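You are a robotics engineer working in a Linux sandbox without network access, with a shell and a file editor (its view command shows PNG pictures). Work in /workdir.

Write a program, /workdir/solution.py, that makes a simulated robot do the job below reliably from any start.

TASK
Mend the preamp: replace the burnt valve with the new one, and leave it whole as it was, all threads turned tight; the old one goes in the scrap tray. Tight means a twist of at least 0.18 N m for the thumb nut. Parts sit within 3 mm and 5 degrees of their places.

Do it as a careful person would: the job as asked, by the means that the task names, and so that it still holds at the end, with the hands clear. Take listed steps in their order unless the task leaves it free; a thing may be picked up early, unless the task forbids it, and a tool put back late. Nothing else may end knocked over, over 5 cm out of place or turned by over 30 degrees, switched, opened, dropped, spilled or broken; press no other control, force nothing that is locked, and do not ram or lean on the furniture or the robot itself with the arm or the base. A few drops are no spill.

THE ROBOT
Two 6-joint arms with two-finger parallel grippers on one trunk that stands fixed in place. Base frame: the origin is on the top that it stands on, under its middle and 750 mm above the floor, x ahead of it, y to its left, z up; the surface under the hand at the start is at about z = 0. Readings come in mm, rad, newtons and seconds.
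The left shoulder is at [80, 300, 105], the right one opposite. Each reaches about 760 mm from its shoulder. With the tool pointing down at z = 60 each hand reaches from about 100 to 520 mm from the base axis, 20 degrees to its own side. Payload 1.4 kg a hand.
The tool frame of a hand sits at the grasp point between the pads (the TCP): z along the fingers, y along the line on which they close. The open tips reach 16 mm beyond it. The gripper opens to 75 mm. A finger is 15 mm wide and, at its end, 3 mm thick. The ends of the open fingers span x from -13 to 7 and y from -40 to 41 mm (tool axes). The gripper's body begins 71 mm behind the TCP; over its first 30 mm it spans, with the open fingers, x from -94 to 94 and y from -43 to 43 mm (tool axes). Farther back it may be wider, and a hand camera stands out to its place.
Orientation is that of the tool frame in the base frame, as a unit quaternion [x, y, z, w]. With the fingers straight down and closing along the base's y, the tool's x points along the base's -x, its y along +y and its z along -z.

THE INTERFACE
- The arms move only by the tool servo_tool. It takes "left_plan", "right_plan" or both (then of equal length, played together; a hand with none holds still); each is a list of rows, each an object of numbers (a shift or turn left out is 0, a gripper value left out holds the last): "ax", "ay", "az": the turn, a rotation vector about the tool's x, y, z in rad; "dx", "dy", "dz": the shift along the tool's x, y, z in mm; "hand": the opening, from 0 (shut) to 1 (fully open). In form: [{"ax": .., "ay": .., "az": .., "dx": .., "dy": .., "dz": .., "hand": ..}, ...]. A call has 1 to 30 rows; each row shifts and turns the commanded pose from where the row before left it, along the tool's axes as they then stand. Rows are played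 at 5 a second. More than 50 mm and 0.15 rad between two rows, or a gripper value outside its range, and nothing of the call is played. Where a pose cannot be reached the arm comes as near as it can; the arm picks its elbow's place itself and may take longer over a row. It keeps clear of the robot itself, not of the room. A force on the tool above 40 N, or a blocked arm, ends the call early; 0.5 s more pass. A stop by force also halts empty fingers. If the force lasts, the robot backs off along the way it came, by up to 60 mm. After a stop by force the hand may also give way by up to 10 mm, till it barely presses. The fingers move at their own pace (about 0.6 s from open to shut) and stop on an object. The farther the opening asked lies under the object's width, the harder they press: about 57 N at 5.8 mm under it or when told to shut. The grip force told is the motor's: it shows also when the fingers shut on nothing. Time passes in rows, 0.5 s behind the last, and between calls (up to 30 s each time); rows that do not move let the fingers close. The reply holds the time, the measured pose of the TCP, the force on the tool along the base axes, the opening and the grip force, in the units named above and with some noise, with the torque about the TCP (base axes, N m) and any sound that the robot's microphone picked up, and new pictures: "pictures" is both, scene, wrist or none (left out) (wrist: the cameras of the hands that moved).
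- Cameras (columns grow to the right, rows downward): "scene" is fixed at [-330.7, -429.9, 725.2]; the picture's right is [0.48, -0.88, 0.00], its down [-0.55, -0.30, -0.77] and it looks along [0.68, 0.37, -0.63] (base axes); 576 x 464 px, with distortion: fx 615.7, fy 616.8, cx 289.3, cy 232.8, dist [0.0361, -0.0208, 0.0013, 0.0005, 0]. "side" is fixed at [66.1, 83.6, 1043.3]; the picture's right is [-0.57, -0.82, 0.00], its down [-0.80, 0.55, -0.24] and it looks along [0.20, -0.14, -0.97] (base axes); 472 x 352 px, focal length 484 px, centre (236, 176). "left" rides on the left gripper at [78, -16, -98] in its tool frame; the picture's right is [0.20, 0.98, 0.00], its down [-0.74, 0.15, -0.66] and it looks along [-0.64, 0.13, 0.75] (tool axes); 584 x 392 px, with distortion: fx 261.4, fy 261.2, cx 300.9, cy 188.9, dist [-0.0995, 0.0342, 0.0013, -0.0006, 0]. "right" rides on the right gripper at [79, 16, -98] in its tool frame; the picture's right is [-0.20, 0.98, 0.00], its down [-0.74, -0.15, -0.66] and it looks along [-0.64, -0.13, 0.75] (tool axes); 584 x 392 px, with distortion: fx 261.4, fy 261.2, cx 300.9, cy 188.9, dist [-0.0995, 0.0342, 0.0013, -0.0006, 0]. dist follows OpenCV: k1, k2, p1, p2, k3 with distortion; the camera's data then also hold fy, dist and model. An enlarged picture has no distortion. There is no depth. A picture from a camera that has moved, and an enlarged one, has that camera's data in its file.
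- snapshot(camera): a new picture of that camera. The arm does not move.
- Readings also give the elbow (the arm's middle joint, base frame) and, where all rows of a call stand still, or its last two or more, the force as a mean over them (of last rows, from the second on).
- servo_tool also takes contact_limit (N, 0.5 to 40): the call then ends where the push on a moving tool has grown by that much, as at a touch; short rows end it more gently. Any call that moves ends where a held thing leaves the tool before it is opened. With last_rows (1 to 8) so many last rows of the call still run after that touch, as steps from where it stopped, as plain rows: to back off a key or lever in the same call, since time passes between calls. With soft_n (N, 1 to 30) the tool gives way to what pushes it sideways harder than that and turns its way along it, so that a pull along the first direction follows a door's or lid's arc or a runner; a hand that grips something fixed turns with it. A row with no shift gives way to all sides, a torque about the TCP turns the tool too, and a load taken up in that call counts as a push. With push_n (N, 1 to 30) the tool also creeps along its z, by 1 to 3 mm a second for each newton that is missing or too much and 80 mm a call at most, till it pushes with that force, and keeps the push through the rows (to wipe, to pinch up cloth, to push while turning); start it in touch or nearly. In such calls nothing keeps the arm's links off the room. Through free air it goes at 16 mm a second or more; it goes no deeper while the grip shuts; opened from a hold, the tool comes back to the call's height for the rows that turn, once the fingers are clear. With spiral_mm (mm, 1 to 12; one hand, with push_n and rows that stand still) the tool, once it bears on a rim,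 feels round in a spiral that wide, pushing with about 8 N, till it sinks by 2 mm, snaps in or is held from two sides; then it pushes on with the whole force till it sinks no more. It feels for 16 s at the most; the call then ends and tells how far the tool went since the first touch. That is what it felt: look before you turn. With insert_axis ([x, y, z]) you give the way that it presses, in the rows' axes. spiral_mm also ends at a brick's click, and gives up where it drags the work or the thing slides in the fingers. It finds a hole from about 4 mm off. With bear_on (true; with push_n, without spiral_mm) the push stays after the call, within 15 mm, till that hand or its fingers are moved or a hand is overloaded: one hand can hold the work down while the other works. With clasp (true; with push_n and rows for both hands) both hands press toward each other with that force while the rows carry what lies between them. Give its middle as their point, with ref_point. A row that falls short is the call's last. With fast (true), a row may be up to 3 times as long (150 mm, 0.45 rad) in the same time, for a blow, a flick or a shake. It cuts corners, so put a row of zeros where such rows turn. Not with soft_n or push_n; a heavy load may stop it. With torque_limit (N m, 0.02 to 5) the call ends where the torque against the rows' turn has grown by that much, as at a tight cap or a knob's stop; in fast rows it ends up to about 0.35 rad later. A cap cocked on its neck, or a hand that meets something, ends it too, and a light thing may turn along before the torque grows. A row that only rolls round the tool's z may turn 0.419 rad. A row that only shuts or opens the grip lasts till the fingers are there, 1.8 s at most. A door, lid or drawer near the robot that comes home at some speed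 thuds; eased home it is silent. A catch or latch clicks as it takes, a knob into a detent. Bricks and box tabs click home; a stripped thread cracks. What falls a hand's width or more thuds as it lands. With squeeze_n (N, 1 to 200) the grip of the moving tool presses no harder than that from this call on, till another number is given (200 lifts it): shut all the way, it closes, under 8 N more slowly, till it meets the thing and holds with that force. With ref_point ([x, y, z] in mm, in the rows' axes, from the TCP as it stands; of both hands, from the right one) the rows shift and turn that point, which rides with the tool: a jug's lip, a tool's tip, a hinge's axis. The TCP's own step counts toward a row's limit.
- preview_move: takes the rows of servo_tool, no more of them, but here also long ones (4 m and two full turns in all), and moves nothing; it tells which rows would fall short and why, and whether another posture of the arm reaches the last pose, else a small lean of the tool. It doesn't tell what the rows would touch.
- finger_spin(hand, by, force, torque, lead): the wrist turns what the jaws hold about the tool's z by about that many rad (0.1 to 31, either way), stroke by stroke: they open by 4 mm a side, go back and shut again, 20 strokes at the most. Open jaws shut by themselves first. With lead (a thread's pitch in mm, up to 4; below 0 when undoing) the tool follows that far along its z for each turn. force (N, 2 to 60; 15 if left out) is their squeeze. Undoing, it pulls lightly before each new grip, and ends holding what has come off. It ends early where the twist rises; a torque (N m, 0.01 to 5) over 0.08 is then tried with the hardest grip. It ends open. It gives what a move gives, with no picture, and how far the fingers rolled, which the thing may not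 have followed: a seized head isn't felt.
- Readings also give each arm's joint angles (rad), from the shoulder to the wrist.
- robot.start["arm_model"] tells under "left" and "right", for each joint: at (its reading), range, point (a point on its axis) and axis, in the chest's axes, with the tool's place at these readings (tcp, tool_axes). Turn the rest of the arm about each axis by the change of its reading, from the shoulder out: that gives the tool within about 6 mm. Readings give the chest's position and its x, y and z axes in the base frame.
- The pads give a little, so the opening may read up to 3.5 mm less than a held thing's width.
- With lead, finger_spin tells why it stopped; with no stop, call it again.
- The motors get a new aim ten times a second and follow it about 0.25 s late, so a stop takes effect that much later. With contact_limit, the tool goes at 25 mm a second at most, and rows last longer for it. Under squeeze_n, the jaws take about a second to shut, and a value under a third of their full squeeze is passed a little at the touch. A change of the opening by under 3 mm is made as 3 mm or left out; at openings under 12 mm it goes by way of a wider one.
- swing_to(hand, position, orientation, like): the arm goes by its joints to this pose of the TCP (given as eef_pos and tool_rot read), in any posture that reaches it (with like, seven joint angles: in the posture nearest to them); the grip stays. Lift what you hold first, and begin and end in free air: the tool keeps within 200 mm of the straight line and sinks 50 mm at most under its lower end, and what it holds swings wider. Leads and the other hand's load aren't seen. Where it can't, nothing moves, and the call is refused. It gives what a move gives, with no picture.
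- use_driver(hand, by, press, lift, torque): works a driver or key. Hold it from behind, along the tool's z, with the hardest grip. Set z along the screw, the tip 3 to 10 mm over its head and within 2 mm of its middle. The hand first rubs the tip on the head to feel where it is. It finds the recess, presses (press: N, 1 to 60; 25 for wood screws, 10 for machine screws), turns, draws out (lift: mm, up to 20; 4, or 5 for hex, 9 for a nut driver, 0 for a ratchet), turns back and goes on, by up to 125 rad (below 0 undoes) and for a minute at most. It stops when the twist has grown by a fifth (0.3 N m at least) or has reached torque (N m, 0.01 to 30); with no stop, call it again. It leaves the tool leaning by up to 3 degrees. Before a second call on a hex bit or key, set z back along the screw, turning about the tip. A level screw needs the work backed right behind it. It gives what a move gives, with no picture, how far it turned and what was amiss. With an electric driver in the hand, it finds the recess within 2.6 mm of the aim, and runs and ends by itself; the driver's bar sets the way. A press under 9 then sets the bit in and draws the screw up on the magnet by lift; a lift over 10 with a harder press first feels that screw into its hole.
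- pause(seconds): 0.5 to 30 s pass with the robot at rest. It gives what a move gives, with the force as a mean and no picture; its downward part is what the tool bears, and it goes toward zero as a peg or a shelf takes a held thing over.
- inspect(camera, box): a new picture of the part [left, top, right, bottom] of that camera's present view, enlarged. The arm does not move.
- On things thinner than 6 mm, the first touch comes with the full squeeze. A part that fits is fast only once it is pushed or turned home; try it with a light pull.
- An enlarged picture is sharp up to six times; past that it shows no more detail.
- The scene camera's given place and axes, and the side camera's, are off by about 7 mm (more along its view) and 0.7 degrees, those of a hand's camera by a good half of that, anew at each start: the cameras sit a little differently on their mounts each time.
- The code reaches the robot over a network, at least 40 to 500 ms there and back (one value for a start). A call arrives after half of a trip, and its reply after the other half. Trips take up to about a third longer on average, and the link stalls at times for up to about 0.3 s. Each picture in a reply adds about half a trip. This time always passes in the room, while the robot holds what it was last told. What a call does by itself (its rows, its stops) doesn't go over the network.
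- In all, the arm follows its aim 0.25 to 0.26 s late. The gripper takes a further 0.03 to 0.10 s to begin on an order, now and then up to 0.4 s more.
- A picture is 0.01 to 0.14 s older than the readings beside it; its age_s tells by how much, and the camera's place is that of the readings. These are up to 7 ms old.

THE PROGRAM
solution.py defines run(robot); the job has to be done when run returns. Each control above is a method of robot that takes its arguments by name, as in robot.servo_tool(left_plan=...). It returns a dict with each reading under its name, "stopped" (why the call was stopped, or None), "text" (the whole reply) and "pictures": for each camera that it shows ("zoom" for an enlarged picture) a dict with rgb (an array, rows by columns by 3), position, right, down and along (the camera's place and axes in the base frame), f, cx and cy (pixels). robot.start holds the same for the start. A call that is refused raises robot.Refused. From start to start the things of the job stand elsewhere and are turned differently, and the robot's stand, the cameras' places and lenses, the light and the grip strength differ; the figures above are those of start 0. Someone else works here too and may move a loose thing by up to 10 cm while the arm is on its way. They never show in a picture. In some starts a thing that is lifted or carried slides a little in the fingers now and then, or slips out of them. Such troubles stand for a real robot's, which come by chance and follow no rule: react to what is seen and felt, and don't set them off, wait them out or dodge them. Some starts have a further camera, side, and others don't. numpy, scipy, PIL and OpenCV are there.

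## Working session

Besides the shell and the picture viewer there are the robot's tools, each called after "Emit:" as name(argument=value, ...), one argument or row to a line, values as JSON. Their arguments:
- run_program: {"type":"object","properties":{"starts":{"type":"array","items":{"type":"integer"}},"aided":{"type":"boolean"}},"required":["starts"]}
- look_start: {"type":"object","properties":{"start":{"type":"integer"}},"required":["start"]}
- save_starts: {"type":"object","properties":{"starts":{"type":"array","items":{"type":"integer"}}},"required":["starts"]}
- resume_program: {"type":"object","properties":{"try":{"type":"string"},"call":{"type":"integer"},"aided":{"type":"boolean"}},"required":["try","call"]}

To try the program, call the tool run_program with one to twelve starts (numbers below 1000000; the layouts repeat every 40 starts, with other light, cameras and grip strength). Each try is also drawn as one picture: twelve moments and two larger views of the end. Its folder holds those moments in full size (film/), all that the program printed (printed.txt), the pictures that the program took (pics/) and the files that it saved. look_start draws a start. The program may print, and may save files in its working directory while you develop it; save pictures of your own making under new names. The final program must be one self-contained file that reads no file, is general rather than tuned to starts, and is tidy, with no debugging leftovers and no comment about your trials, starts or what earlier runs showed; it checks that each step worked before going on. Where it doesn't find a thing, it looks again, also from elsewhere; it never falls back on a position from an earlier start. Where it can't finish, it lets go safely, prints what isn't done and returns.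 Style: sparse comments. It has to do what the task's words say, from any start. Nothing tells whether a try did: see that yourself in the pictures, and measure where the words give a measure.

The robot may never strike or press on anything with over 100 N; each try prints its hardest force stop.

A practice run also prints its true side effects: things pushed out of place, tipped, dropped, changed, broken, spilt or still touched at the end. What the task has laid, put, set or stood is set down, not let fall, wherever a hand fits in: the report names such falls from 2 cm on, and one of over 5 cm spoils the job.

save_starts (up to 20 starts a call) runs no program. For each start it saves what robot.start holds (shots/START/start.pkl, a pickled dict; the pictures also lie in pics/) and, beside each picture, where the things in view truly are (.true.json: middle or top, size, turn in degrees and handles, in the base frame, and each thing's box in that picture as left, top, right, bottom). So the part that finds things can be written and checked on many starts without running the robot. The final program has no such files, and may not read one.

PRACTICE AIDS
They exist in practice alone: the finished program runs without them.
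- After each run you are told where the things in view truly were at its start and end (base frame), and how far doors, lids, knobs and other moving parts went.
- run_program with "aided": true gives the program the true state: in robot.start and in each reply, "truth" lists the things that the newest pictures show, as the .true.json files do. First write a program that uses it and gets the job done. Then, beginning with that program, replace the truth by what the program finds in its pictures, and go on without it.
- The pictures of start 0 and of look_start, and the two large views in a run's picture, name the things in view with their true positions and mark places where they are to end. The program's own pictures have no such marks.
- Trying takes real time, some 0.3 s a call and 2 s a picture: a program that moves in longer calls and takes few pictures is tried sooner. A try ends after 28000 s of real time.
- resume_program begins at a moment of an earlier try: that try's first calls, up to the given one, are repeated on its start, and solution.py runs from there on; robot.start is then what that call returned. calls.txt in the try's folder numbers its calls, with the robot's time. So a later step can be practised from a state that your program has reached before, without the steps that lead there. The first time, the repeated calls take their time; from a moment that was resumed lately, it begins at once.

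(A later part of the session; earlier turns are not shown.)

```bash
cd /workdir && cat src/j1.py | head -520
```

```text
# ---------------------------------------------------------------- the things

def bulk(x, y, r, z0, z1):
    """A cylinder that is in the way but shows no dependable edges."""
    return Cylinder(x, y, r, z0, z1, ANY, False, False, False)


STUDS = np.array([[21.0, 0, 114], [-101.0, 0, 114]])
SOCKETS = np.array([[-14.0, 0, 51.5], [-66.0, 0, 51.5]])
CAGE_AT = np.array([-40.0, 0, 36])
STUD_TIP = 14.0
THREAD = 6.2
PITCH = 1.0
SPIGOT = 13.5
NUT_GRIP = 19.0
TIGHT = 0.32
PREAMP = [Box((-130, -75, 3), (130, 75, 36), LIGHT, 2.7, brim=True),
          Box((62.4, -4.7, 30), (120, 59.9, 87.8), DARK, 6, foot=False),
          Cylinder(91, -42.2, 12, 36, 76.5, ANY, foot=False, sides=False)]
PREAMP += [bulk(x, y, 3, 36, z + STUD_TIP) for x, y, z in STUDS] + [bulk(x, y, 17, 36, 51) for x, y, _ in SOCKETS]
CAGE = [Box((-74.9, -27.8, 0), (74.9, 27.8, 78), DARK, creases=True)]
NUT = [Cylinder(0, 0, 13.0, 5.1, 15.1, BRASS), bulk(0, 0, 7, 0, 5)]
NUT_CLOSE = [Cylinder(0, 0, 12.9, 5.1, 15.1, ANY), Cylinder(0, 0, 7.5, 0, 5.1, ANY, top=False),
             Cylinder(0, 0, 3.05, 0, 15.1, DARK, sides=False)]
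VALVE = [Cylinder(0, 0, 15.7, 0.7, 18.5, DARK, top=False), bulk(0, 0, 13.9, 18.5, 44.5),
         Cylinder(0, 0, 13.96, 44.6, 53, ANY, top=False, sides=False), bulk(0, 0, 9, -SPIGOT, 58)]
VALVE_CLOSE = [Cylinder(0, 0, 15.7, 0.7, 21.3, DARK), Cylinder(0, 0, 13.9, 21.3, 44.6, ANY, top=False, foot=False),
               Cylinder(0, 0, 13.96, 44.6, 45, ANY, top=False, sides=False), Dome(44, 14, ANY)]
HOLDER = [Box((-35, -35, 0), (35, 35, 20), WOOD, 1.7)]
TRAY = [Box((-60, -75, 0), (60, 75, 30), RED, 2.5)]
ROBOT = [bulk(0, 0, 50, 0, 600), bulk(60, 300, 60, 0, 200), bulk(60, -300, 60, 0, 200)]
TABLE = [Box((-900, -900, -40), (900, 900, 0), ANY)]
LEVELS = (0, 36, 114)
STEEPEST = rad(41)


def up(T, by):
    return pose(Z * by) @ T


def upright(T):
    return pose(T[:3, 3], Z * yaw_of(T))


class Thing:
    """A thing that is loose (on is None), sits on another one or is held by an arm."""

    def __init__(self, name, solids, on=None, at=None, turns=()):
        self.name, self.solids, self.on, self.at, self.turns = name, solids, on, at, turns
        self.points = np.vstack([solid.points() for solid in solids])
        self.lost, self.let_go_at = False, None

    T = property(lambda self: self.at if self.on is None else self.on.T @ self.at)
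    placed = property(lambda self: self.at is not None and (not isinstance(self.on, Thing) or self.on.placed))
    heights = property(lambda self: apply(self.T, self.points)[:, 2])

    def put(self, on, T):
        if isinstance(self.on, Arm):
            self.let_go_at = T
        self.on, self.at = on, T if on is None else inv(on.T) @ T

    def grounded(self, T):
        return up(T, -apply(T, self.points)[:, 2].min())


class Part(Thing):
    """A thing that the hands carry. It is parked near its berth, as nearly as may be at its resting tilt."""
    width, opening, squeeze, berth, resting, waist = 55, OPEN, 40, (170, 40), 0, 0 * Z

    def setting(self):
        """The pose of the hand that sets the held part down on the origin."""
        askew = np.arctan2(-self.at[0, 2], -self.at[2, 2])
        lean = np.clip(askew - np.copysign(rad(self.resting), askew), -STEEPEST, STEEPEST)
        T = hand_pose((0, 0, 0), 0, lean) @ self.at
        T[:3, 3] = 0
        return self.grounded((upright(T) if lean == askew else T) @ pose(-self.waist)) @ inv(self.at)

    def over(self, hand, gap):
        return up(hand, self.heights.max() + TIP + gap - hand[2, 3])


class Round(Part):
    """A small round part that can come to lie at any of its tilts. The fingers hold it by its waist."""

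    stands = property(lambda self: self.T[2, 2] > 0.9)

    def rests(self, step):
        """The ways it lies on a level top, with its waist over the origin."""
        return [self.grounded(pose(turn=Z * rad(yaw)) @ pose(turn=Y * rad(tilt)) @ pose(-self.waist))
                for tilt in self.tilts for yaw in range(0, 360, step if tilt % 180 else 360)]

    def pivot(self, T):
        """The level frame at its waist, in its own frame, when it lies like T."""
        return inv(T) @ pose(apply(T, self.waist))

    def holds(self, arm, leans):
        """The grasps for it as it lies, with the hand leaning by these angles."""
        waist, axis = apply(self.T, self.waist), self.T[:3, 2]
        if abs(axis[2]) > 0.9:
            yaws = arm.bearing(waist) + rad(sorted(range(-135, 136, 15), key=lambda a: abs(a + 45)))
        else:
            yaws = np.arctan2(axis[1], axis[0]) + np.array([0, np.pi])
        hands = [hand_pose(waist, yaw, rad(lean)) @ pose(-7 * Z) for yaw in yaws for lean in leans]
        return [inv(self.T) @ up(T, max(0, self.heights.min() - apply(T, arm.points(0))[:, 2].min())) for T in hands]

    def coloured(self, pic, T):
        """Whether enough of its brass or brown band is red rather than blue."""
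        r, z = self.band
        P = np.vstack([Cylinder(0, 0, r, z - k, z + k, ANY).points() for k in (1, 2.5)])
        red, _, blue = pic.sample(pic.project(apply(T, P))).T + 5
        return np.percentile((red - blue) / (red + blue), 70) > self.warmth


class Nut(Round):
    width, opening, squeeze, berth, resting, waist = 25.4, 44, 200, (130, -110), 0, 10 * Z
    tilts, details, zoom, spacing, least = (0, 37, 90, 180), NUT_CLOSE, 3, 30, 0.62
    band, warmth = (12.7, 10), 0.35


class Valve(Round):
    width, opening, squeeze, berth, resting, waist = 27.6, 46, 35, (260, 60), 94, 33 * Z
    tilts, details, zoom, spacing, least = (0, 94), VALVE_CLOSE, 2, 15, 0.52
    band, warmth = (15.5, 10), 0.06


def stripe(pic, T):
    """The turn that brings a valve's -y to its white stripe, or None where no stripe shows."""
    eye = inv(T)[:3, 3]
    a = np.arctan2(eye[1], eye[0]) + rad(np.arange(-82, 83))
    wall = np.array([np.column_stack([16.1 * np.cos(a), 16.1 * np.sin(a), 0 * a + z]) for z in (5, 8, 11, 14)])
    white = np.sqrt(pic.sample(pic.project(apply(T, wall))).min(-1)).min(0)
    band = np.convolve(white, np.ones(11) / 11, 'same')
    flank = np.convolve(white, np.ones(3) / 3, 'same')
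    k = np.arange(12, len(a) - 12)
    score = band[k] - np.maximum(flank[k - 11], flank[k + 11])
    best = k[score.argmax()]
    near = slice(best - 10, best + 11)
    weight = np.clip(white[near] - band[best] + 0.6 * score.max(), 1e-6, 0.4 * abs(score.max()) + 1e-6)
    log('stripe', '%.1f' % score.max(), 'off axis', best - 82, '%.1f' % np.degrees(wrap(weight @ a[near] / weight.sum() + np.pi / 2)))  #D
    return pose(turn=Z * (weight @ a[near] / weight.sum() + np.pi / 2)) if score.max() > 2 else None


# ---------------------------------------------------------------- the job

class Job:
    def __init__(self, robot):
        readings = dict(robot.start)
        self.right, self.left = Arm(robot, 'right', readings), Arm(robot, 'left', readings)
        self.preamp = Thing('preamp', PREAMP, turns=range(-45, 46, 5))
        self.holder = Thing('valve holder', HOLDER, turns=range(-39, 45, 13))
        self.tray = Thing('scrap tray', TRAY, turns=range(-91, 90, 7))
        self.cage = Part('cage', CAGE, self.preamp, pose(CAGE_AT), range(-84, 85, 7))
        self.nuts = [Nut('thumb nut', NUT, self.preamp, pose(p)) for p in STUDS]
        self.valves = [Valve('valve', VALVE, self.preamp, pose(p)) for p in SOCKETS]
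        self.new = Valve('new valve', VALVE, self.holder, pose(Z * 20))
        self.things = [self.preamp, self.holder, self.tray, self.cage, self.new] + self.nuts + self.valves
        self.burnt, self.snapped, self.busy = None, False, self.left
        self.troubles, self.failed, self.dice = 0, [], np.random.default_rng(0)

    def ranked(self, costs, spread):
        """Choices from the cheapest on; after a trouble they are shuffled a little, so as not to repeat it."""
        return np.argsort(costs + spread * self.troubles * self.dice.random(len(costs)))

    # ------------------------------------------------------------ seeing

    def others(self, *skip, frame=np.eye(4)):
        return [Placed(solid, inv(frame) @ t.T) for t in self.things if t.placed and t not in skip
                for solid in t.solids]

    def twins(self, thing):
        return [t for t in self.things if t is not thing and t.solids is thing.solids]

    def outline(self, thing, without=()):
        """The outline of a thing with what sits on it, less what other things hide."""
        riders = [t for t in self.things if t.on is thing and t not in without]
        solids = thing.solids + [Placed(solid, t.at) for t in riders for solid in t.solids]
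        return shape(solids, self.others(thing, self.tray, *riders, *self.load(self.busy), frame=thing.T))

    def accept(self, arm, thing, found):
        if found.share < 0.72 or found.count < 25 or (arm.camera @ found.T)[2, 2] < np.cos(rad(8)):
            return False
        if not isinstance(thing, Part) and found.count > 60:
            arm.calibrate(thing.name, found.T)
        thing.put(None, arm.level(found.T))
        return True

    def accept_round(self, arm, thing, found, T):
        """Take over the place and bearing of a fit that began at T."""
        seen, pivot = arm.camera @ found.T, thing.pivot(T)
        apart = min(norm(apply(seen - twin.T, thing.waist)) for twin in self.twins(thing))
        if found.share < thing.least or found.count < 25 or apart < 20:
            return False
        thing.put(None, upright(seen @ pivot) @ inv(pivot))
        return True

    def scan(self, arm, pic, outline, near, turns, tiles):
        """The best fit of an outline among the upright poses round that one, on its level."""
        poses = [pose(near[:3, 3], Z * (yaw_of(near) + rad(a))) for a in turns]
        differ = lambda T, U: norm((T - U)[:3, 3]) > 15 or abs(wrap(yaw_of(T) - yaw_of(U))) > 0.2
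        deg = (2, 2, 4) if arm.sightings else 4
        fits = [fit(pic, outline, inv(arm.camera) @ T, 12, deg, reaches=(14, 10, 8, 6, 4, 3, 2, 2))
                for T in distinct(search(pic, arm.camera, outline, poses, tiles), 6, differ)]
        log('scan', ['%.2f/%d' % (f.share, f.count) for f in fits])  #D
        best = max(fits, key=lambda f: f.count * f.share)
        return best if best.share > 0.85 else match(pic, outline, best.T, 12, deg)

    def see(self, arm, thing, reach=12, without=()):
        """Measure a thing near where it is believed to stand; returns the picture unless that shows it gone."""
        pic = arm.masked(arm.picture(), self.load(arm))
        T0, outline = inv(arm.camera) @ thing.T, self.outline(thing, without)
        if len(in_picture(pic, outline(inv(T0)[:3, 3]), T0)[0]) < 27:
            log('see', thing.name, 'hidden', pic.index)  #D
            return pic
        if isinstance(thing, Round):
            swing = 0.1 if abs(thing.T[2, 2]) > 0.9 else 10
            found = match(pic, outline, T0, (15, 15, 3), (1, 1, swing), reach, thing.pivot(thing.T))
            good = thing.coloured(pic, found.T) and self.accept_round(arm, thing, found, thing.T)
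        else:
            found = match(pic, outline, T0, 10, 4, reach, pose(inv(T0)[:3, 3]))
            good = self.accept(arm, thing, found)
            if not good:
                log('poor', '%.2f' % found.share, found.count)  #D
                found = self.scan(arm, pic, outline, thing.T, [a for a in thing.turns if abs(a) < 8], 1)
                good = found.count > 45 and self.accept(arm, thing, found)
        note(pic, thing.name, found.T, outline)  #D
        log('see', thing.name, arm.side, pic.index, '%.2f' % found.share, found.count, thing.T[:3, 3], '%.2f' % np.degrees(yaw_of(thing.T)), 'tool in it', (inv(thing.T) @ arm.tool)[:3, 3], 'off', np.degrees(arm.offset))  #D
        return pic if good else None

    def look(self, arm, thing, reach=12, without=()):
        pic = self.see(arm, thing, reach, without)
        if not pic:
            thing.lost = True
            raise Trouble(f'the {thing.name} is not where it was')
        return pic

    def seek(self, arm, thing, near):
        """Search the present view for a large thing on the table, round this pose."""
        pic = arm.masked(arm.picture(), self.load(arm))
        outline = shape(thing.solids + [Placed(solid, t.at) for t in self.things if t.on is thing for solid in t.solids])
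        found = self.scan(arm, pic, outline, near, thing.turns, 3)
        good = self.accept(arm, thing, found)
        note(pic, thing.name, found.T, outline)  #D
        log('seek', thing.name, arm.side, pic.index, '%.2f' % found.share, found.count, good and thing.T[:3, 3], good and np.degrees(yaw_of(thing.T)), 'off', np.degrees(arm.offset))  #D
        return good

    def borne(self, thing):
        """A test whether a pose leaves a round part resting on the table or on something."""
        solids = self.others(thing, self.tray, *self.load(self.busy)) + TABLE
        return lambda T: abs(clearance(apply(T, thing.points), solids)) < 8

    def identify(self, arm, thing, p):
        """Look closely along the line of sight to p for a round part, in every way that it can lie."""
        pic = arm.masked(self.close_up(arm, p, thing.zoom), self.twins(thing))
        camera, borne = arm.camera, self.borne(thing)
        eye, fits = camera[:3, 3], [(Fit(inv(camera) @ pose(p), 0.0, 0), pose(p))]
        for T in (up(rest, level) for rest in thing.rests(thing.spacing) for level in LEVELS):
            sight = (p - eye) * (apply(T, thing.waist) - eye)[2] / (p - eye)[2]
            T = pose((eye + sight) * (1, 1, 0)) @ T
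            outline = shape(thing.details, self.others(thing, self.tray, frame=T))
            T = search(pic, camera, outline, [T], 1, 3.0)[0]
            if borne(T):
                found = fit(pic, outline, inv(camera) @ T, 15, (4, 4, 10), thing.pivot(T), (10, 8, 6, 4, 3, 2, 2))
                if found.count > 40 and thing.coloured(pic, found.T):
                    fits.append((found, T))
        found, T = max(fits, key=lambda f: f[0].count * f[0].share)
        note(pic, thing.name, found.T, shape(thing.details))  #D
        log('identify', thing.name, pic.index, '%.2f' % found.share, found.count, apply(camera @ found.T, thing.waist), 'tilt %.0f' % np.degrees(np.arccos(np.clip(T[2, 2], -1, 1))), 'next', max(['%.2f/%d' % (f.share, f.count) for f, U in fits if U[:3, 2] @ T[:3, 2] < 0.7] + ['']))  #D
        return found, T

    def seek_round(self, arm, thing, near):
        """Search the present view for a round part, and go closer to one that shows poorly."""
        pic = arm.masked(self.see(arm, self.preamp, 24) or arm.picture(), self.twins(thing))
        ray, borne = lambda T: unit(apply(T, thing.waist) - arm.camera[:3, 3]), self.borne(thing)
        poses = [pose((*near[:2, 3], level)) @ T for T in thing.rests(2 * thing.spacing) for level in LEVELS]
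        poses = filter(borne, search(pic, arm.camera, shape(thing.solids), poses, 5, 4.0))
        fits = [(Fit(None, 0.0, 0), None)]
        for T in distinct(poses, 5, lambda T, U: norm(ray(T) - ray(U)) > 0.1):
            if fits[-1][0].share < 0.8:
                fits.append(self.identify(arm, thing, apply(T, thing.waist)))
        found, T = max(fits, key=lambda f: f[0].share)
        if found.share < 0.42:
            return False
        if found.share < 0.8:
            seen = arm.camera @ found.T
            self.travel(arm, self.vantage(arm, thing, apply(seen, thing.points), 0.92))
            found, T = self.identify(arm, thing, apply(seen, thing.waist))
        return self.accept_round(arm, thing, found, T)

    def seek_cage(self, arm, cage, near):
        """Search the present view for the cage, on the table or fallen back on to the preamp."""
        pic, outline = arm.masked(arm.picture()), shape(CAGE)
        found = max((self.scan(arm, pic, outline, up(near, z), cage.turns, 3) for z in (0, 45, 100)),
                    key=lambda f: f.count * f.share)
        T = arm.camera @ found.T
        note(pic, cage.name, found.T, outline)  #D
        log('seek cage', pic.index, '%.2f' % found.share, found.count, T[:3, 3], np.degrees(turn_of(T)))  #D
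        if found.share < 0.8 or found.count < 60 or T[2, 3] < -10:
            return False
        if apply(T, cage.points)[:, 2].max() < 93:
            return self.accept(arm, cage, found)
        cage.put(self.preamp, T)
        pic = self.see(arm, self.preamp, 24, [cage])
        return bool(pic) and self.measure(arm, pic, cage, 8, 6) > 0.7

    def vantage(self, arm, thing, cloud, steep=0.75):
        """A pose of the hand, high over everything, from which its camera has a good view of these points."""
        blind, body = arm.masked(arm.lens, self.load(arm)), self.body(arm, arm.width)
        height = max(165, 140 + body[:, 2].max())
        views = np.array([hand_pose((x, y, height), arm.bearing((x, y, 0)) + rad(yaw), rad(lean))
                          for x in range(110, 391, 35) for y in np.arange(-420, 100, 40) * arm.mirror[1]
                          for yaw in range(-60, 61, 20) for lean in (5, 20)])
        cameras = views @ arm.mount
        eyes, clouds = np.broadcast_arrays(cameras[:, None, :3, 3], cloud)
        P = (clouds - eyes) @ cameras[:, :3, :3]
        shown = blind.shows(blind.project(P), 15) & (P[..., 2] > 50)
        if isinstance(thing, Round):
            shown &= ~blocked(clouds, eyes, self.others(thing, self.tray, *self.load(arm)))
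        merits = (shown * np.minimum(unit(eyes - clouds)[..., 2], steep)).mean(1)
        merits -= [norm((view - arm.tool)[:3, 3]) / 1200 + norm(turn_of(inv(view) @ arm.tool)) / 25 for view in views]
        for k in self.ranked(-merits, 0.03):
            if clearance(apply(views[k], body), ROBOT) > 30 and arm.shortfall(views[k]) < 2:
                log('vantage', views[k][:3, 3], np.degrees(yaw_of(views[k] @ pose(turn=Y * np.pi))), merits[k])  #D
                return views[k]
        raise Trouble('there is no place to look from')

    def hunt(self, arm, thing):
        """Look for a thing from above, from one place after another; returns whether it is found."""
        seek, cloud = self.seek_cage if thing is self.cage else self.seek, thing.points
        last = upright(thing.T if thing.let_go_at is None else thing.let_go_at)
        if isinstance(thing, Round):
            seek, cloud = self.seek_round, np.mgrid[-45:46:15, -45:46:15, 10:47:36].reshape(3, -1).T
        for x, y in ((0, 0), (-80, 0), (0, 80), (80, 0), (0, -80), (-110, 110), (110, 110), (110, -110), (-110, -110)):
            near = pose((x, y, -last[2, 3])) @ last
            self.travel(arm, self.vantage(arm, thing, apply(near, cloud)))
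            if seek(arm, thing, near):
                thing.lost = False
                return True
        return False

    def fallen_back(self, arm, valve):
        """Whether a valve has dropped into the holder or into the free socket."""
        was = valve.T
        for base, at in ((self.holder, pose(Z * 20)), (self.preamp, pose(SOCKETS[self.burnt] + 2 * Z))):
            valve.put(base, base.T @ at)
            if norm((valve.T - was)[:2, 3]) < 45 and self.see(arm, base, 24, [valve]):
                if self.measure(arm, self.close_up(arm, apply(valve.T, 20 * Z)), valve, (0.5, 0.5, 2), (1, 1, 0.1)) > 0.6:
                    valve.at, valve.lost = at, False
                    return True
        valve.put(None, was)
        return False

    def find(self, arm, thing):
        if not (isinstance(thing, Valve) and self.fallen_back(arm, thing) or self.hunt(arm, thing)):
            raise Stuck(f'the {thing.name} cannot be found')

    def measure(self, arm, pic, thing, mm, deg):
        """Measure how a thing sits on the one below it, which this picture has just placed."""
        found = match(pic, self.outline(thing), inv(arm.camera) @ thing.T, mm, deg)
        share = found.share * (found.count > 15)
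        if share > 0.55:
            thing.put(thing.on, arm.camera @ found.T)
        note(pic, thing.name, found.T, self.outline(thing))  #D
        log('measure', thing.name, pic.index, '%.2f' % found.share, found.count, thing.at[:3, 3], np.degrees(turn_of(thing.at)))  #D
        return share

    def close_up(self, arm, P, zoom=2):
        return arm.masked(arm.picture(arm.box(apply(inv(arm.camera), P), zoom)))

    def in_hand(self, arm, thing):
        """Measure how a held thing sits between the fingers; it may have slid."""
        middle = apply(thing.T, thing.points.mean(0))
        pic = arm.masked(arm.picture()) if thing is self.cage else self.close_up(arm, middle)
        valves = self.others(thing, self.preamp, self.holder, self.tray, self.cage, frame=arm.tool)
        outline = shape([Placed(solid, thing.at) for solid in thing.solids], valves)
        found = match(pic, outline, inv(arm.mount), (1.5, 1, 1.5), (1.5, 2, 1.5), 10)
        reach = 10  #D
        if found.share < 0.75:
            slid = match(pic, outline, inv(arm.mount), (6, 1, 6), (1.5, 10, 1.5), 64)
            found = slid if slid.share > max(0.66, found.share + 0.15) else found
            reach = 64 if found is slid else 11  #D
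        if found.share > 0.5:
            thing.at = arm.mount @ found.T @ thing.at
        note(pic, thing.name, found.T, outline)  #D
        log('in hand', thing.name, pic.index, reach, '%.2f' % found.share, found.count, inv(thing.at)[:3, 3], 'axis', np.degrees(thing.at[:2, 2]))  #D

    # ------------------------------------------------------------ moving

    def load(self, arm):
        return [t for t in self.things if t.on is arm]

    def body(self, arm, opening):
        return np.vstack([arm.points(opening)] + [apply(t.at, t.points) for t in self.load(arm)])

    def travel(self, arm, goal, opening=None):
        """Go to a pose, as low over the things between as is safe, once the other arm is out of the way."""
        if arm is not self.busy:
            self.withdraw(self.busy)
            self.busy = arm
        start, obstacles = arm.tool, self.others(*self.load(arm)) + ROBOT + TABLE
        points = self.body(arm, max(arm.width, opening or 0))
        if clearance(apply(goal, points), obstacles) < -2:
            raise Trouble(f'there is no room for the {arm.side} hand')
        middle = arm.forward((arm.q + arm.solve(goal, arm.zero)) / 2 + arm.offset)
        middle[:3, 3] = (start[:3, 3] + goal[:3, 3]) / 2
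        ways = []
        for height in np.arange(min(start[2, 3], goal[2, 3], 214), 215, 10):
            way = [up(T, max(0, height - T[2, 3])) for T in (start, middle, goal)]
            swept = np.array([apply(arm.forward(q + arm.offset), points) for q in arm.route(way, 12, since=way[0])])
            ways.append((clearance(swept, obstacles).min(), way))
            if ways[-1][0] > 14:
                break
        gap, way = max(ways, key=lambda w: w[0])
        log('travel', arm.side, goal[:3, 3], 'height %.0f gap %.0f' % (way[1][2, 3], gap))  #D
        arm.move(*way, goal, opening=opening)

    def withdraw(self, arm):
        home = hand_pose(np.array([270, -345, 160]) * arm.mirror, rad(-12) * arm.mirror[1])
        if norm((home - arm.tool)[:3, 3]) > 20:
            self.travel(arm, home)

    def choose(self, arm, thing, grasps, places=()):
        """The grasp, in the thing's frame, that the arm reaches best here and at those places, with room for the hand."""
        obstacles, points = self.others(thing) + ROBOT, arm.points(thing.opening)

        def cost(T, grasp):
            P = apply(T @ grasp, points)
            P[:, 2] = np.maximum(P[:, 2], apply(T, thing.points)[:, 2].min() + 10)
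            return arm.shortfall(T @ grasp) + max(0, 9 - clearance(P, obstacles))

        costs = np.array([[cost(T, grasp) for T in (thing.T, *places)] for grasp in grasps])
        eyes = (thing.T @ np.array(grasps) @ arm.mount)[:, :3, 3]
        unseen = blocked(*np.broadcast_arrays(apply(thing.T, thing.waist), eyes), obstacles) * (thing.on is None)
        askew = np.array(grasps)[:, 2, 2]
        tried = np.array([sum(norm((thing.T @ grasp - T) * (30, 30, 30, 1)) < 14 for T in self.failed) for grasp in grasps])
        best = self.ranked(costs.sum(1) + 3 * unseen + 4 * askew + 4 * tried + np.linspace(0, 1.5, len(grasps)), 0.15)[0]
        log('choose', best, costs[best].round(1))  #D
        return grasps[best] if costs[best].max() < 10 else None

    def take(self, arm, thing, grasp):
        """Come down on a thing from above and shut the fingers on it."""
        base = thing.on or thing
        if grasp is None:
            base.lost = True
            raise Trouble(f'the hand cannot get at the {thing.name}')
        self.failed.append(thing.T @ grasp)
        self.travel(arm, thing.over(thing.T @ grasp, 22), thing.opening)
        self.look(arm, base, 24)
        self.failed[-1] = thing.T @ grasp
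        arm.move(thing.over(thing.T @ grasp, 22))
        arm.move(thing.T @ grasp, step=8)
        self.see(arm, base)
        if arm.settle(thing.T @ grasp, 1.2) > 7:
            raise Trouble(f'the hand does not get down to the {thing.name}')
        arm.grip(0, thing.squeeze)
        if abs(arm.width - thing.width) > 4:
            base.lost = True
            raise Trouble(f'the {thing.name} does not come between the fingers')
        arm.holds, self.failed = thing.width, []
        thing.put(arm, thing.T)
        self.in_hand(arm, thing)

    def release(self, arm, thing, on, opening):
        """Ease the push, open the fingers and go up clear of the thing."""
        hand = arm.tool
        arm.move(hand, free=False)
        thing.put(on, upright(thing.T) if thing.T[2, 2] > 0.9 else thing.T)
        arm.grip(opening)
        arm.move(thing.over(hand, 14), step=8)

    def spot(self, arm, thing):
        """A free place on the table for the held thing; if it won't stand, best one where a hand can come aslant."""
        hand = thing.setting()
        axis = (hand @ thing.at)[:3, 2]
        aslant = hand_pose(hand[:3, 3], 0, -np.sign(axis[0]) * STEEPEST)
        grid = [(x, y, a) for x in range(90, 345, 15) for y in np.arange(-210, 150, 15) * arm.mirror[1]
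                for a in range(-90, 91, 30)]
        places = [pose((x, y, 0), Z * (arm.bearing((x, y, 0)) + rad(a))) for x, y, a in grid]
        for hands in ([hand, aslant], [hand])[int(axis[2] > 0.9):]:
            points = np.vstack([apply(T, self.body(arm, thing.opening)[::2]) for T in hands])
            gaps = clearance(np.array([apply(T, points) for T in places]), self.others(thing) + ROBOT)
            costs = [norm(np.subtract(p, thing.berth)) + 0.3 * abs(a) - 8 * min(gap, 32) for (*p, a), gap in zip(grid, gaps)]
            for k in self.ranked(costs, 25):
                if gaps[k] > 8 and all(arm.shortfall(up(places[k] @ T, z)) < 0.5 for T in hands for z in (-15, 45)):
                    log('spot', thing.name, places[k][:2, 3], np.degrees(yaw_of(places[k])), 'gap', gaps[k])  #D
                    return places[k]
        raise Trouble(f'there is no free place for the {thing.name}')

    def set_down(self, arm, thing, place):
        self.travel(arm, up(place @ thing.setting(), 30))
        self.in_hand(arm, thing)
        hand = place @ thing.setting()
        arm.move(up(hand, 8), step=6)
        for depth in (7, 15):
            arm.move(up(hand, -depth), step=2.5, free=False)
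            if arm.tool[2, 3] > hand[2, 3] - depth + 3.5:
                break
        self.release(arm, thing, None, thing.opening)

    def park(self, arm, thing):
        """Set the held thing down: the new valve in its holder if it can be, else on the table."""
        if not (thing is self.new and self.stand_in_holder(arm)):
            self.set_down(arm, thing, self.spot(arm, thing))
            self.see(arm, thing)

    def set_afresh(self, arm, thing):
        """Take a round part as it lies and set it down in the open, nearer to upright if it isn't."""
        helper = self.left if arm is self.right else self.right

        def step():
            if not isinstance(thing.on, Arm):
                taker, grasp = arm, self.choose(arm, thing, thing.holds(arm, (0, 20, -20, 40, -40)))
                if grasp is None:
                    taker, grasp = helper, self.choose(helper, thing, thing.holds(helper, [0]))
                self.take(taker, thing, grasp)
                taker.move(up(taker.tool, 30), step=5)
            self.park(thing.on, thing)

        self.attempt(step)
```

Emit:
run_program(
  starts=[0],
)

```text
start 0: the program ran to its end; ended at 945 s after 470 calls; force stops 0; side effects: none; picture: runs/026_start0/film.png
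truly, at the start (base frame, mm): preamp middle [273.0, -148.0, 64.0], turned -84.0 degrees; valve cage middle [269.0, -108.0, 75.0], turned -84.0 degrees; valve middle [266.0, -82.0, 73.0], turned -84.0 degrees; valve middle [275.0, 204.0, 42.0], turned -86.0 degrees; thumb nut middle [263.0, -47.0, 121.0], turned -84.0 degrees; thumb nut middle [275.0, -169.0, 121.0], turned -84.0 degrees; burnt valve middle [271.0, -134.0, 73.0], turned -84.0 degrees; scrap tray inside top [307.0, -376.0, 4.0], turned -88.0 degrees; green plug middle [452.0, 309.0, 7.0], turned -90.0 degrees; red lead middle [334.0, 329.0, 4.0]; green plug middle [452.0, 349.0, 7.0], turned -90.0 degrees; blue lead middle [334.0, 389.0, 4.0]; scrap tray middle [307.0, -376.0, 15.0], turned -88.0 degrees; red plug middle [242.0, 309.0, 7.0], turned -90.0 degrees; valve holder middle [275.0, 204.0, 10.0], turned -86.0 degrees; green lead middle [545.0, 329.0, 4.0]
truly, at the end (base frame, mm): preamp middle [273.0, -148.0, 64.0], turned -84.0 degrees; valve cage middle [269.0, -107.0, 75.0], turned -84.0 degrees; valve middle [266.0, -82.0, 73.0], turned -84.0 degrees; valve middle [271.0, -134.0, 73.0], turned -84.0 degrees; thumb nut middle [263.0, -47.0, 121.0], turned 118.0 degrees; thumb nut middle [275.0, -169.0, 121.0], turned -79.0 degrees; burnt valve middle [312.0, -370.0, 20.0], turned 77.0 degrees; scrap tray inside top [307.0, -376.0, 4.0], turned -88.0 degrees; red plug middle [242.0, 349.0, 7.0], turned -90.0 degrees; blue plug middle [242.0, 369.0, 7.0], turned -90.0 degrees; red plug middle [242.0, 309.0, 7.0], turned -90.0 degrees; scrap tray middle [307.0, -376.0, 15.0], turned -88.0 degrees; blue plug middle [242.0, 409.0, 7.0], turned -90.0 degrees; red lead middle [334.0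, 329.0, 4.0]; blue lead middle [334.0, 389.0, 4.0]; yellow plug middle [242.0, 429.0, 7.0], turned -90.0 degrees
The preamp is mended.
```

```bash
cd /workdir && cat src/j1.py | sed -n 520,800p
```

```text
        self.attempt(step)
        if thing.on is None:
            self.find(self.busy, thing)
        tru(self.busy, camera=self.busy.side)  #D

    def fetch(self, arm, thing, choice):
        """Lift a round part by the grasp that choice gives; while it gives none, set the part down afresh."""
        for _ in range(6):
            grasp = choice()
            if grasp is not None:
                self.take(arm, thing, grasp)
                return arm.move(up(arm.tool, SPIGOT + 20), step=4)
            self.set_afresh(arm, thing)
        raise Stuck(f'the {thing.name} cannot be taken the right way')

    def align(self, arm, thing, base, at):
        """Hold a thing at this pose in the frame of another, as the camera sees the two."""
        for _ in range(4):
            self.look(arm, base)
            self.in_hand(arm, thing)
            goal = base.T @ at
            off = inv(goal) @ thing.T
            log('align', off[:3, 3], np.degrees(turn_of(off)))  #D
            if norm(off[:2, 3]) < 0.7 and abs(off[2, 3]) < 2 and norm(turn_of(off)) < rad(1.2):
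                break
            arm.move(goal @ inv(thing.at), step=4, point=thing.at[:3, 3])
            arm.settle(goal @ inv(thing.at), 0.6, 3, thing.at[:3, 3])

    def feel_in(self, arm, thing, T, twist):
        """Lower a thing to where it first meets its seat and feel round until it sinks in."""
        drift = np.zeros(3)
        for r in (0, 2, 3.5, 5):
            ring = [(r * np.cos(a), r * np.sin(a), np.sin(2 * a)) for a in np.arange(0, 2 * np.pi, 2 / r)] if r else []
            arm.move(*[T @ pose(np.array([x, y, -6.5]) - drift, Z * twist * s) @ inv(thing.at)
                       for x, y, s in ring + [(0, 0, 0)]], step=2, free=False, point=thing.at[:3, 3])
            off = (inv(T) @ thing.T)[:3, 3]
            log('feel', r, off)  #D
            if off[2] < -4:
                return True
            drift += np.clip(off, -4, 4) * (0.7, 0.7, 0)
        return False

    def insert(self, arm, thing, base, at, twist):
        """Bring a thing just over this pose in the frame of another, where it meets its seat, and get it started."""
        for _ in range(4):
            arm.move(base.T @ up(at, 5) @ inv(thing.at), step=4, point=thing.at[:3, 3])
            self.align(arm, thing, base, up(at, 5))
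            if self.feel_in(arm, thing, base.T @ at, twist):
                return
        self.back_off(arm)
        if base is self.preamp:
            self.park(arm, thing)
        raise Trouble(f'the {thing.name} does not go in')

    # ------------------------------------------------------------ the nuts

    def roll_range(self, k):
        """The widest arc of bearings, up to 200 degrees, over which the hand can stand upright on a stud."""
        p = apply(self.preamp.T, STUDS[k] + Z * (NUT_GRIP + 7))
        yaws = self.right.bearing(p) + rad(np.arange(-110, 111, 10))
        short = np.array([self.right.shortfall(hand_pose(p, yaw)) for yaw in yaws])
        _, i, j = max((j - i - 1.2 * short[i:j + 1].max() ** 2, i, j)
                      for i in range(len(yaws)) for j in range(i + 6, min(i + 21, len(yaws))))
        log('range', np.degrees(yaws[[i, j]]), short[i:j + 1].max())  #D
        return yaws[i], yaws[j]

    def on_stud(self, k, z, yaw):
        """The hand's pose on a nut that stands z above its seat."""
        return hand_pose(apply(self.preamp.T, STUDS[k] + Z * (z + NUT_GRIP)), yaw)

    def arc(self, k, z, a, b):
        return [self.on_stud(k, z, yaw) for yaw in np.linspace(a, b, int(abs(b - a) / 0.3) + 2)[1:]]

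    def nut_height(self, k):
        arm, nut = self.right, self.nuts[k]
        pic = self.see(arm, self.preamp, without=[nut])
        if pic:
            self.measure(arm, pic, nut, (0.5, 0.5, 4), (1, 1, 0.1))
        nut.at = pose(STUDS[k] + Z * (nut.at[2, 3] - STUDS[k][2]))
        return nut.at[2, 3] - STUDS[k][2]

    def straddle(self, k, yaw):
        """Put the open fingers round a nut on its stud; returns the nut's height."""
        arm = self.right
        self.travel(arm, self.on_stud(k, 30, yaw), 44)
        self.look(arm, self.preamp, 24)
        z = max(0, self.nut_height(k))
        arm.move(self.on_stud(k, 30, yaw), self.on_stud(k, z, yaw), step=6)
        return z

    def unscrew(self, k):
        arm, nut = self.right, self.nuts[k]
        first, last = self.roll_range(k)
        gain = PITCH * (last - first) / (2 * np.pi)
        z = self.straddle(k, first)
        for stroke in range(int(2 * THREAD / gain)):
            if stroke % 4 == 0:
                z = np.clip(self.nut_height(k), max(0, z - 1), z + 1)
                arm.move(self.on_stud(k, z, first))
            start = arm.tool[2, 3] + gain
            z += gain
            nut.at = pose(STUDS[k] + Z * z)
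            arm.move(*self.arc(k, z, first, last), self.on_stud(k, z + 6, last), turn=0.4, opening=0,
                     fast=stroke > 0, free=False)
            log('stroke', stroke, '%.1f' % z, 'rise %.1f' % (arm.tool[2, 3] - start), (inv(self.preamp.T) @ arm.tool)[:3, 3])  #D
            if arm.tool[2, 3] - start > 3.2:
                arm.move(self.on_stud(k, z + 11, last), step=3, free=False)
                if arm.tool[2, 3] - start > 7:
                    break
            arm.move(self.on_stud(k, z, last), free=False)
            arm.move(*self.arc(k, z, last, first), turn=0.4, opening=44, fast=True)
        else:
            raise Trouble('a nut does not come off')
        nut.on, nut.at, arm.holds = arm, inv(hand_pose(Z * NUT_GRIP, 0)), nut.width
        arm.move(self.on_stud(k, STUD_TIP + 14, last), step=5)
        self.in_hand(arm, nut)

    def remove_nut(self, k):
        nut = self.nuts[k]
        if nut.on is self.preamp:
            self.unscrew(k)
        if nut.on is self.right:
            self.park(self.right, nut)
        elif nut.heights.min() > 15:
            self.set_afresh(self.right, nut)

    def start_nut(self, k):
        """Put the held nut on its stud, turn it a stroke and try it with a light pull."""
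        arm, nut = self.right, self.nuts[k]
        first, last = self.roll_range(k)
        nut.at = nut.at @ pose(turn=Z * yaw_of(inv(nut.at) @ pose(turn=Y * np.pi)))
        at = lambda z, yaw: pose(STUDS[k] + Z * z, Z * (yaw - yaw_of(self.preamp.T)))
        hand = lambda z, yaw: self.preamp.T @ at(z, yaw) @ inv(nut.at)
        self.travel(arm, hand(STUD_TIP + 18, last))
        self.look(arm, self.preamp, 24)
        self.in_hand(arm, nut)
        arm.move(hand(STUD_TIP + 18, last), point=nut.at[:3, 3])
        self.insert(arm, nut, self.preamp, at(STUD_TIP, last), rad(6))
        arm.move(hand(THREAD - 3, last), step=2, free=False)
        arm.move(*[hand(THREAD - 3, yaw) for yaw in np.linspace(last, first, 14)], turn=0.15, free=False)
        low = arm.tool[2, 3]
        log('nut at', (inv(self.preamp.T) @ nut.T)[:3, 3])  #D
        arm.move(hand((inv(self.preamp.T) @ nut.T)[2, 3] - STUDS[k][2] + 8, first), step=2, free=False)
        log('pull', arm.tool[2, 3] - low)  #D
        if arm.tool[2, 3] - low > 5:
            raise Trouble('a nut does not take the thread')
        arm.move(hand(THREAD, first), step=3, free=False)
        nut.on, nut.at = self.preamp, pose(STUDS[k] + Z * (THREAD - 0.5))
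        arm.grip(44)

    def tighten(self, k, z, yaw):
        """Turn a nut on in small steps; returns whether it bears the twist of a tight one."""
        arm = self.right
        arm.grip(0)
        twists = [0]
        for turn in range(2, 46, 3):
            arm.move(self.on_stud(k, z, yaw - rad(turn)), free=False)
            twists.append(arm.read('ft_torque')[2])
            if min(twists[-2:]) > TIGHT or abs(arm.width - self.nuts[k].width) > 3:
                break
        log('tighten', np.array(twists))  #D
        arm.move(arm.tool, free=False)
        arm.grip(44)
        return min(twists[-2:]) > TIGHT

    def run_down(self, k):
        arm, nut = self.right, self.nuts[k]
        first, last = self.roll_range(k)
        gain = PITCH * (last - first) / (2 * np.pi)
        z = nut.at[2, 3] - STUDS[k][2]
        if norm((self.on_stud(k, z, first) - arm.tool)[:3, 3]) > 6:
            z = self.straddle(k, last)
        yaw, stiff = yaw_of(arm.tool @ pose(turn=Y * np.pi)), False
        for _ in range(int(3 * THREAD / gain)):
            middle = (first + last) / 2
            arm.move(*self.arc(k, z, middle + wrap(yaw - middle), last), turn=0.4, opening=44, fast=True)
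            z = max(0, np.clip(self.nut_height(k), z - 1, z + 1))
            arm.move(self.on_stud(k, z, last))
            if stiff and self.tighten(k, z, last):
                break
            if not stiff:
                nut.at = pose(STUDS[k] + Z * max(0, z - gain))
                reply = arm.move(*self.arc(k, z - gain, last, first), turn=0.4 if z > 1.5 else 0.14, opening=0,
                                 fast=z > 1.5, torque_limit=0.2, free=False)
                arm.move(arm.tool, free=False)
                z = max(0, z - gain)
                log('stroke', '%.1f' % z, (inv(self.preamp.T) @ arm.tool)[:3, 3], reply['cut'])  #D
            stiff = not stiff and (reply['cut'] or arm.read('ft_torque')[2] > 0.2)
            yaw = yaw_of(arm.tool @ pose(turn=Y * np.pi))
        else:
            raise Trouble('a nut does not get tight')
        arm.move(up(arm.tool, 32), step=8)
        if self.nut_height(k) > 2:
            raise Trouble('a nut is tight but not down on the cage')

    def nut_grasp(self, nut):
        """The best grasp from straight above on a loose nut, if it stands."""
        p = apply(nut.T, Z * NUT_GRIP)
        hands = [hand_pose(p, self.right.bearing(p) + rad(a)) for a in sorted(range(-90, 91, 15), key=abs)]
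        return self.choose(self.right, nut, [inv(nut.T) @ hand for hand in hands]) if nut.stands else None

    def refit_nut(self, k):
        arm, nut = self.right, self.nuts[k]
        if nut.on is None:
            self.fetch(arm, nut, lambda: self.nut_grasp(nut))
        if nut.on is arm:
            self.start_nut(k)
        self.run_down(k)

    # ------------------------------------------------------------ the cage

    def take_cage(self):
        arm, cage, seat = self.right, self.cage, self.preamp.T @ pose(CAGE_AT)
        grasps = [hand_pose((0, 0, 46), yaw, rad(lean)) for lean in (6, 9, 12, 15, 18) for yaw in (np.pi, 0)]
        self.take(arm, cage, self.choose(arm, cage, grasps, [seat, up(seat, 100)]))

    def over_preamp(self, z):
        return self.preamp.T @ pose(CAGE_AT + Z * z) @ inv(self.cage.at)

    def lift_cage(self):
        arm, cage = self.right, self.cage
        perched, above = cage.on is self.preamp, upright(up(cage.at, CAGE_AT[2] + 102 - cage.at[2, 3]))
        self.take_cage()
        arm.move(up(arm.tool, 18), step=3, free=False)
        if perched:
            self.in_hand(arm, cage)
            self.see(arm, self.preamp)
            arm.move(self.preamp.T @ above @ inv(cage.at), step=8, point=cage.at[:3, 3])
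            self.in_hand(arm, cage)

    def remove_cage(self):
        if self.cage.on is self.preamp:
            self.lift_cage()
        if self.cage.on is self.right:
            self.park(self.right, self.cage)

    def lower_cage(self):
        arm, cage = self.right, self.cage
        self.find(arm, self.preamp)
        self.travel(arm, self.over_preamp(106))
        self.in_hand(arm, cage)
        arm.settle(self.over_preamp(102), 2, point=cage.at[:3, 3])
        for z in (80, 58):
            arm.move(self.over_preamp(z), step=4, free=False, point=cage.at[:3, 3])
            if (inv(self.over_preamp(z)) @ arm.tool)[2, 3] < -6:
                raise Trouble('the cage does not go down over the valves')
        self.see(arm, self.preamp)
        self.in_hand(arm, cage)
        self.insert(arm, cage, self.preamp, pose(CAGE_AT + Z * 15.5), rad(1.5))

    def seat_cage(self, vigour):
        """The studs have shoulders: work the cage to and fro until its holes are down over them."""
        arm, cage = self.right, self.cage
        arm.move(self.over_preamp(0), step=2.5, free=False)
        self.see(arm, self.preamp)
        for r in vigour * np.array([2.0, 4.0]):
            ring = [pose((r * np.cos(a), r * np.sin(a), -2), Z * rad(0.6) * r * np.sin(3 * a)) for a in np.arange(18) * 0.35]
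            arm.move(*[self.preamp.T @ pose(CAGE_AT) @ T @ inv(cage.at) for T in ring], self.over_preamp(-2), free=False)
            log('cage at', (inv(self.preamp.T) @ cage.T)[:3, 3])  #D
        self.release(arm, cage, self.preamp, OPEN)
        self.measure(arm, self.look(arm, self.preamp, without=[cage]), cage, 3, 3)
        ends = apply(cage.at, (STUDS - CAGE_AT) * X)[:, 2] - CAGE_AT[2]
        log('cage ends', ends)  #D
        return ends.max() < 1.5

    def refit_cage(self):
        arm, cage = self.right, self.cage
        for vigour in (1, 1.5, 0.7, 2):
            if cage.on is self.preamp and norm(cage.at[:3, 3] - CAGE_AT) < 8:
                self.take_cage()
            else:
                if cage.on is not arm:
                    self.lift_cage()
                self.lower_cage()
            if self.seat_cage(vigour):
                cage.at = pose(np.r_[cage.at[:2, 3], CAGE_AT[2]], Z * yaw_of(cage.at))
                return
        raise Trouble('the cage does not sit down on the chassis')

    # ------------------------------------------------------------ the valves
```

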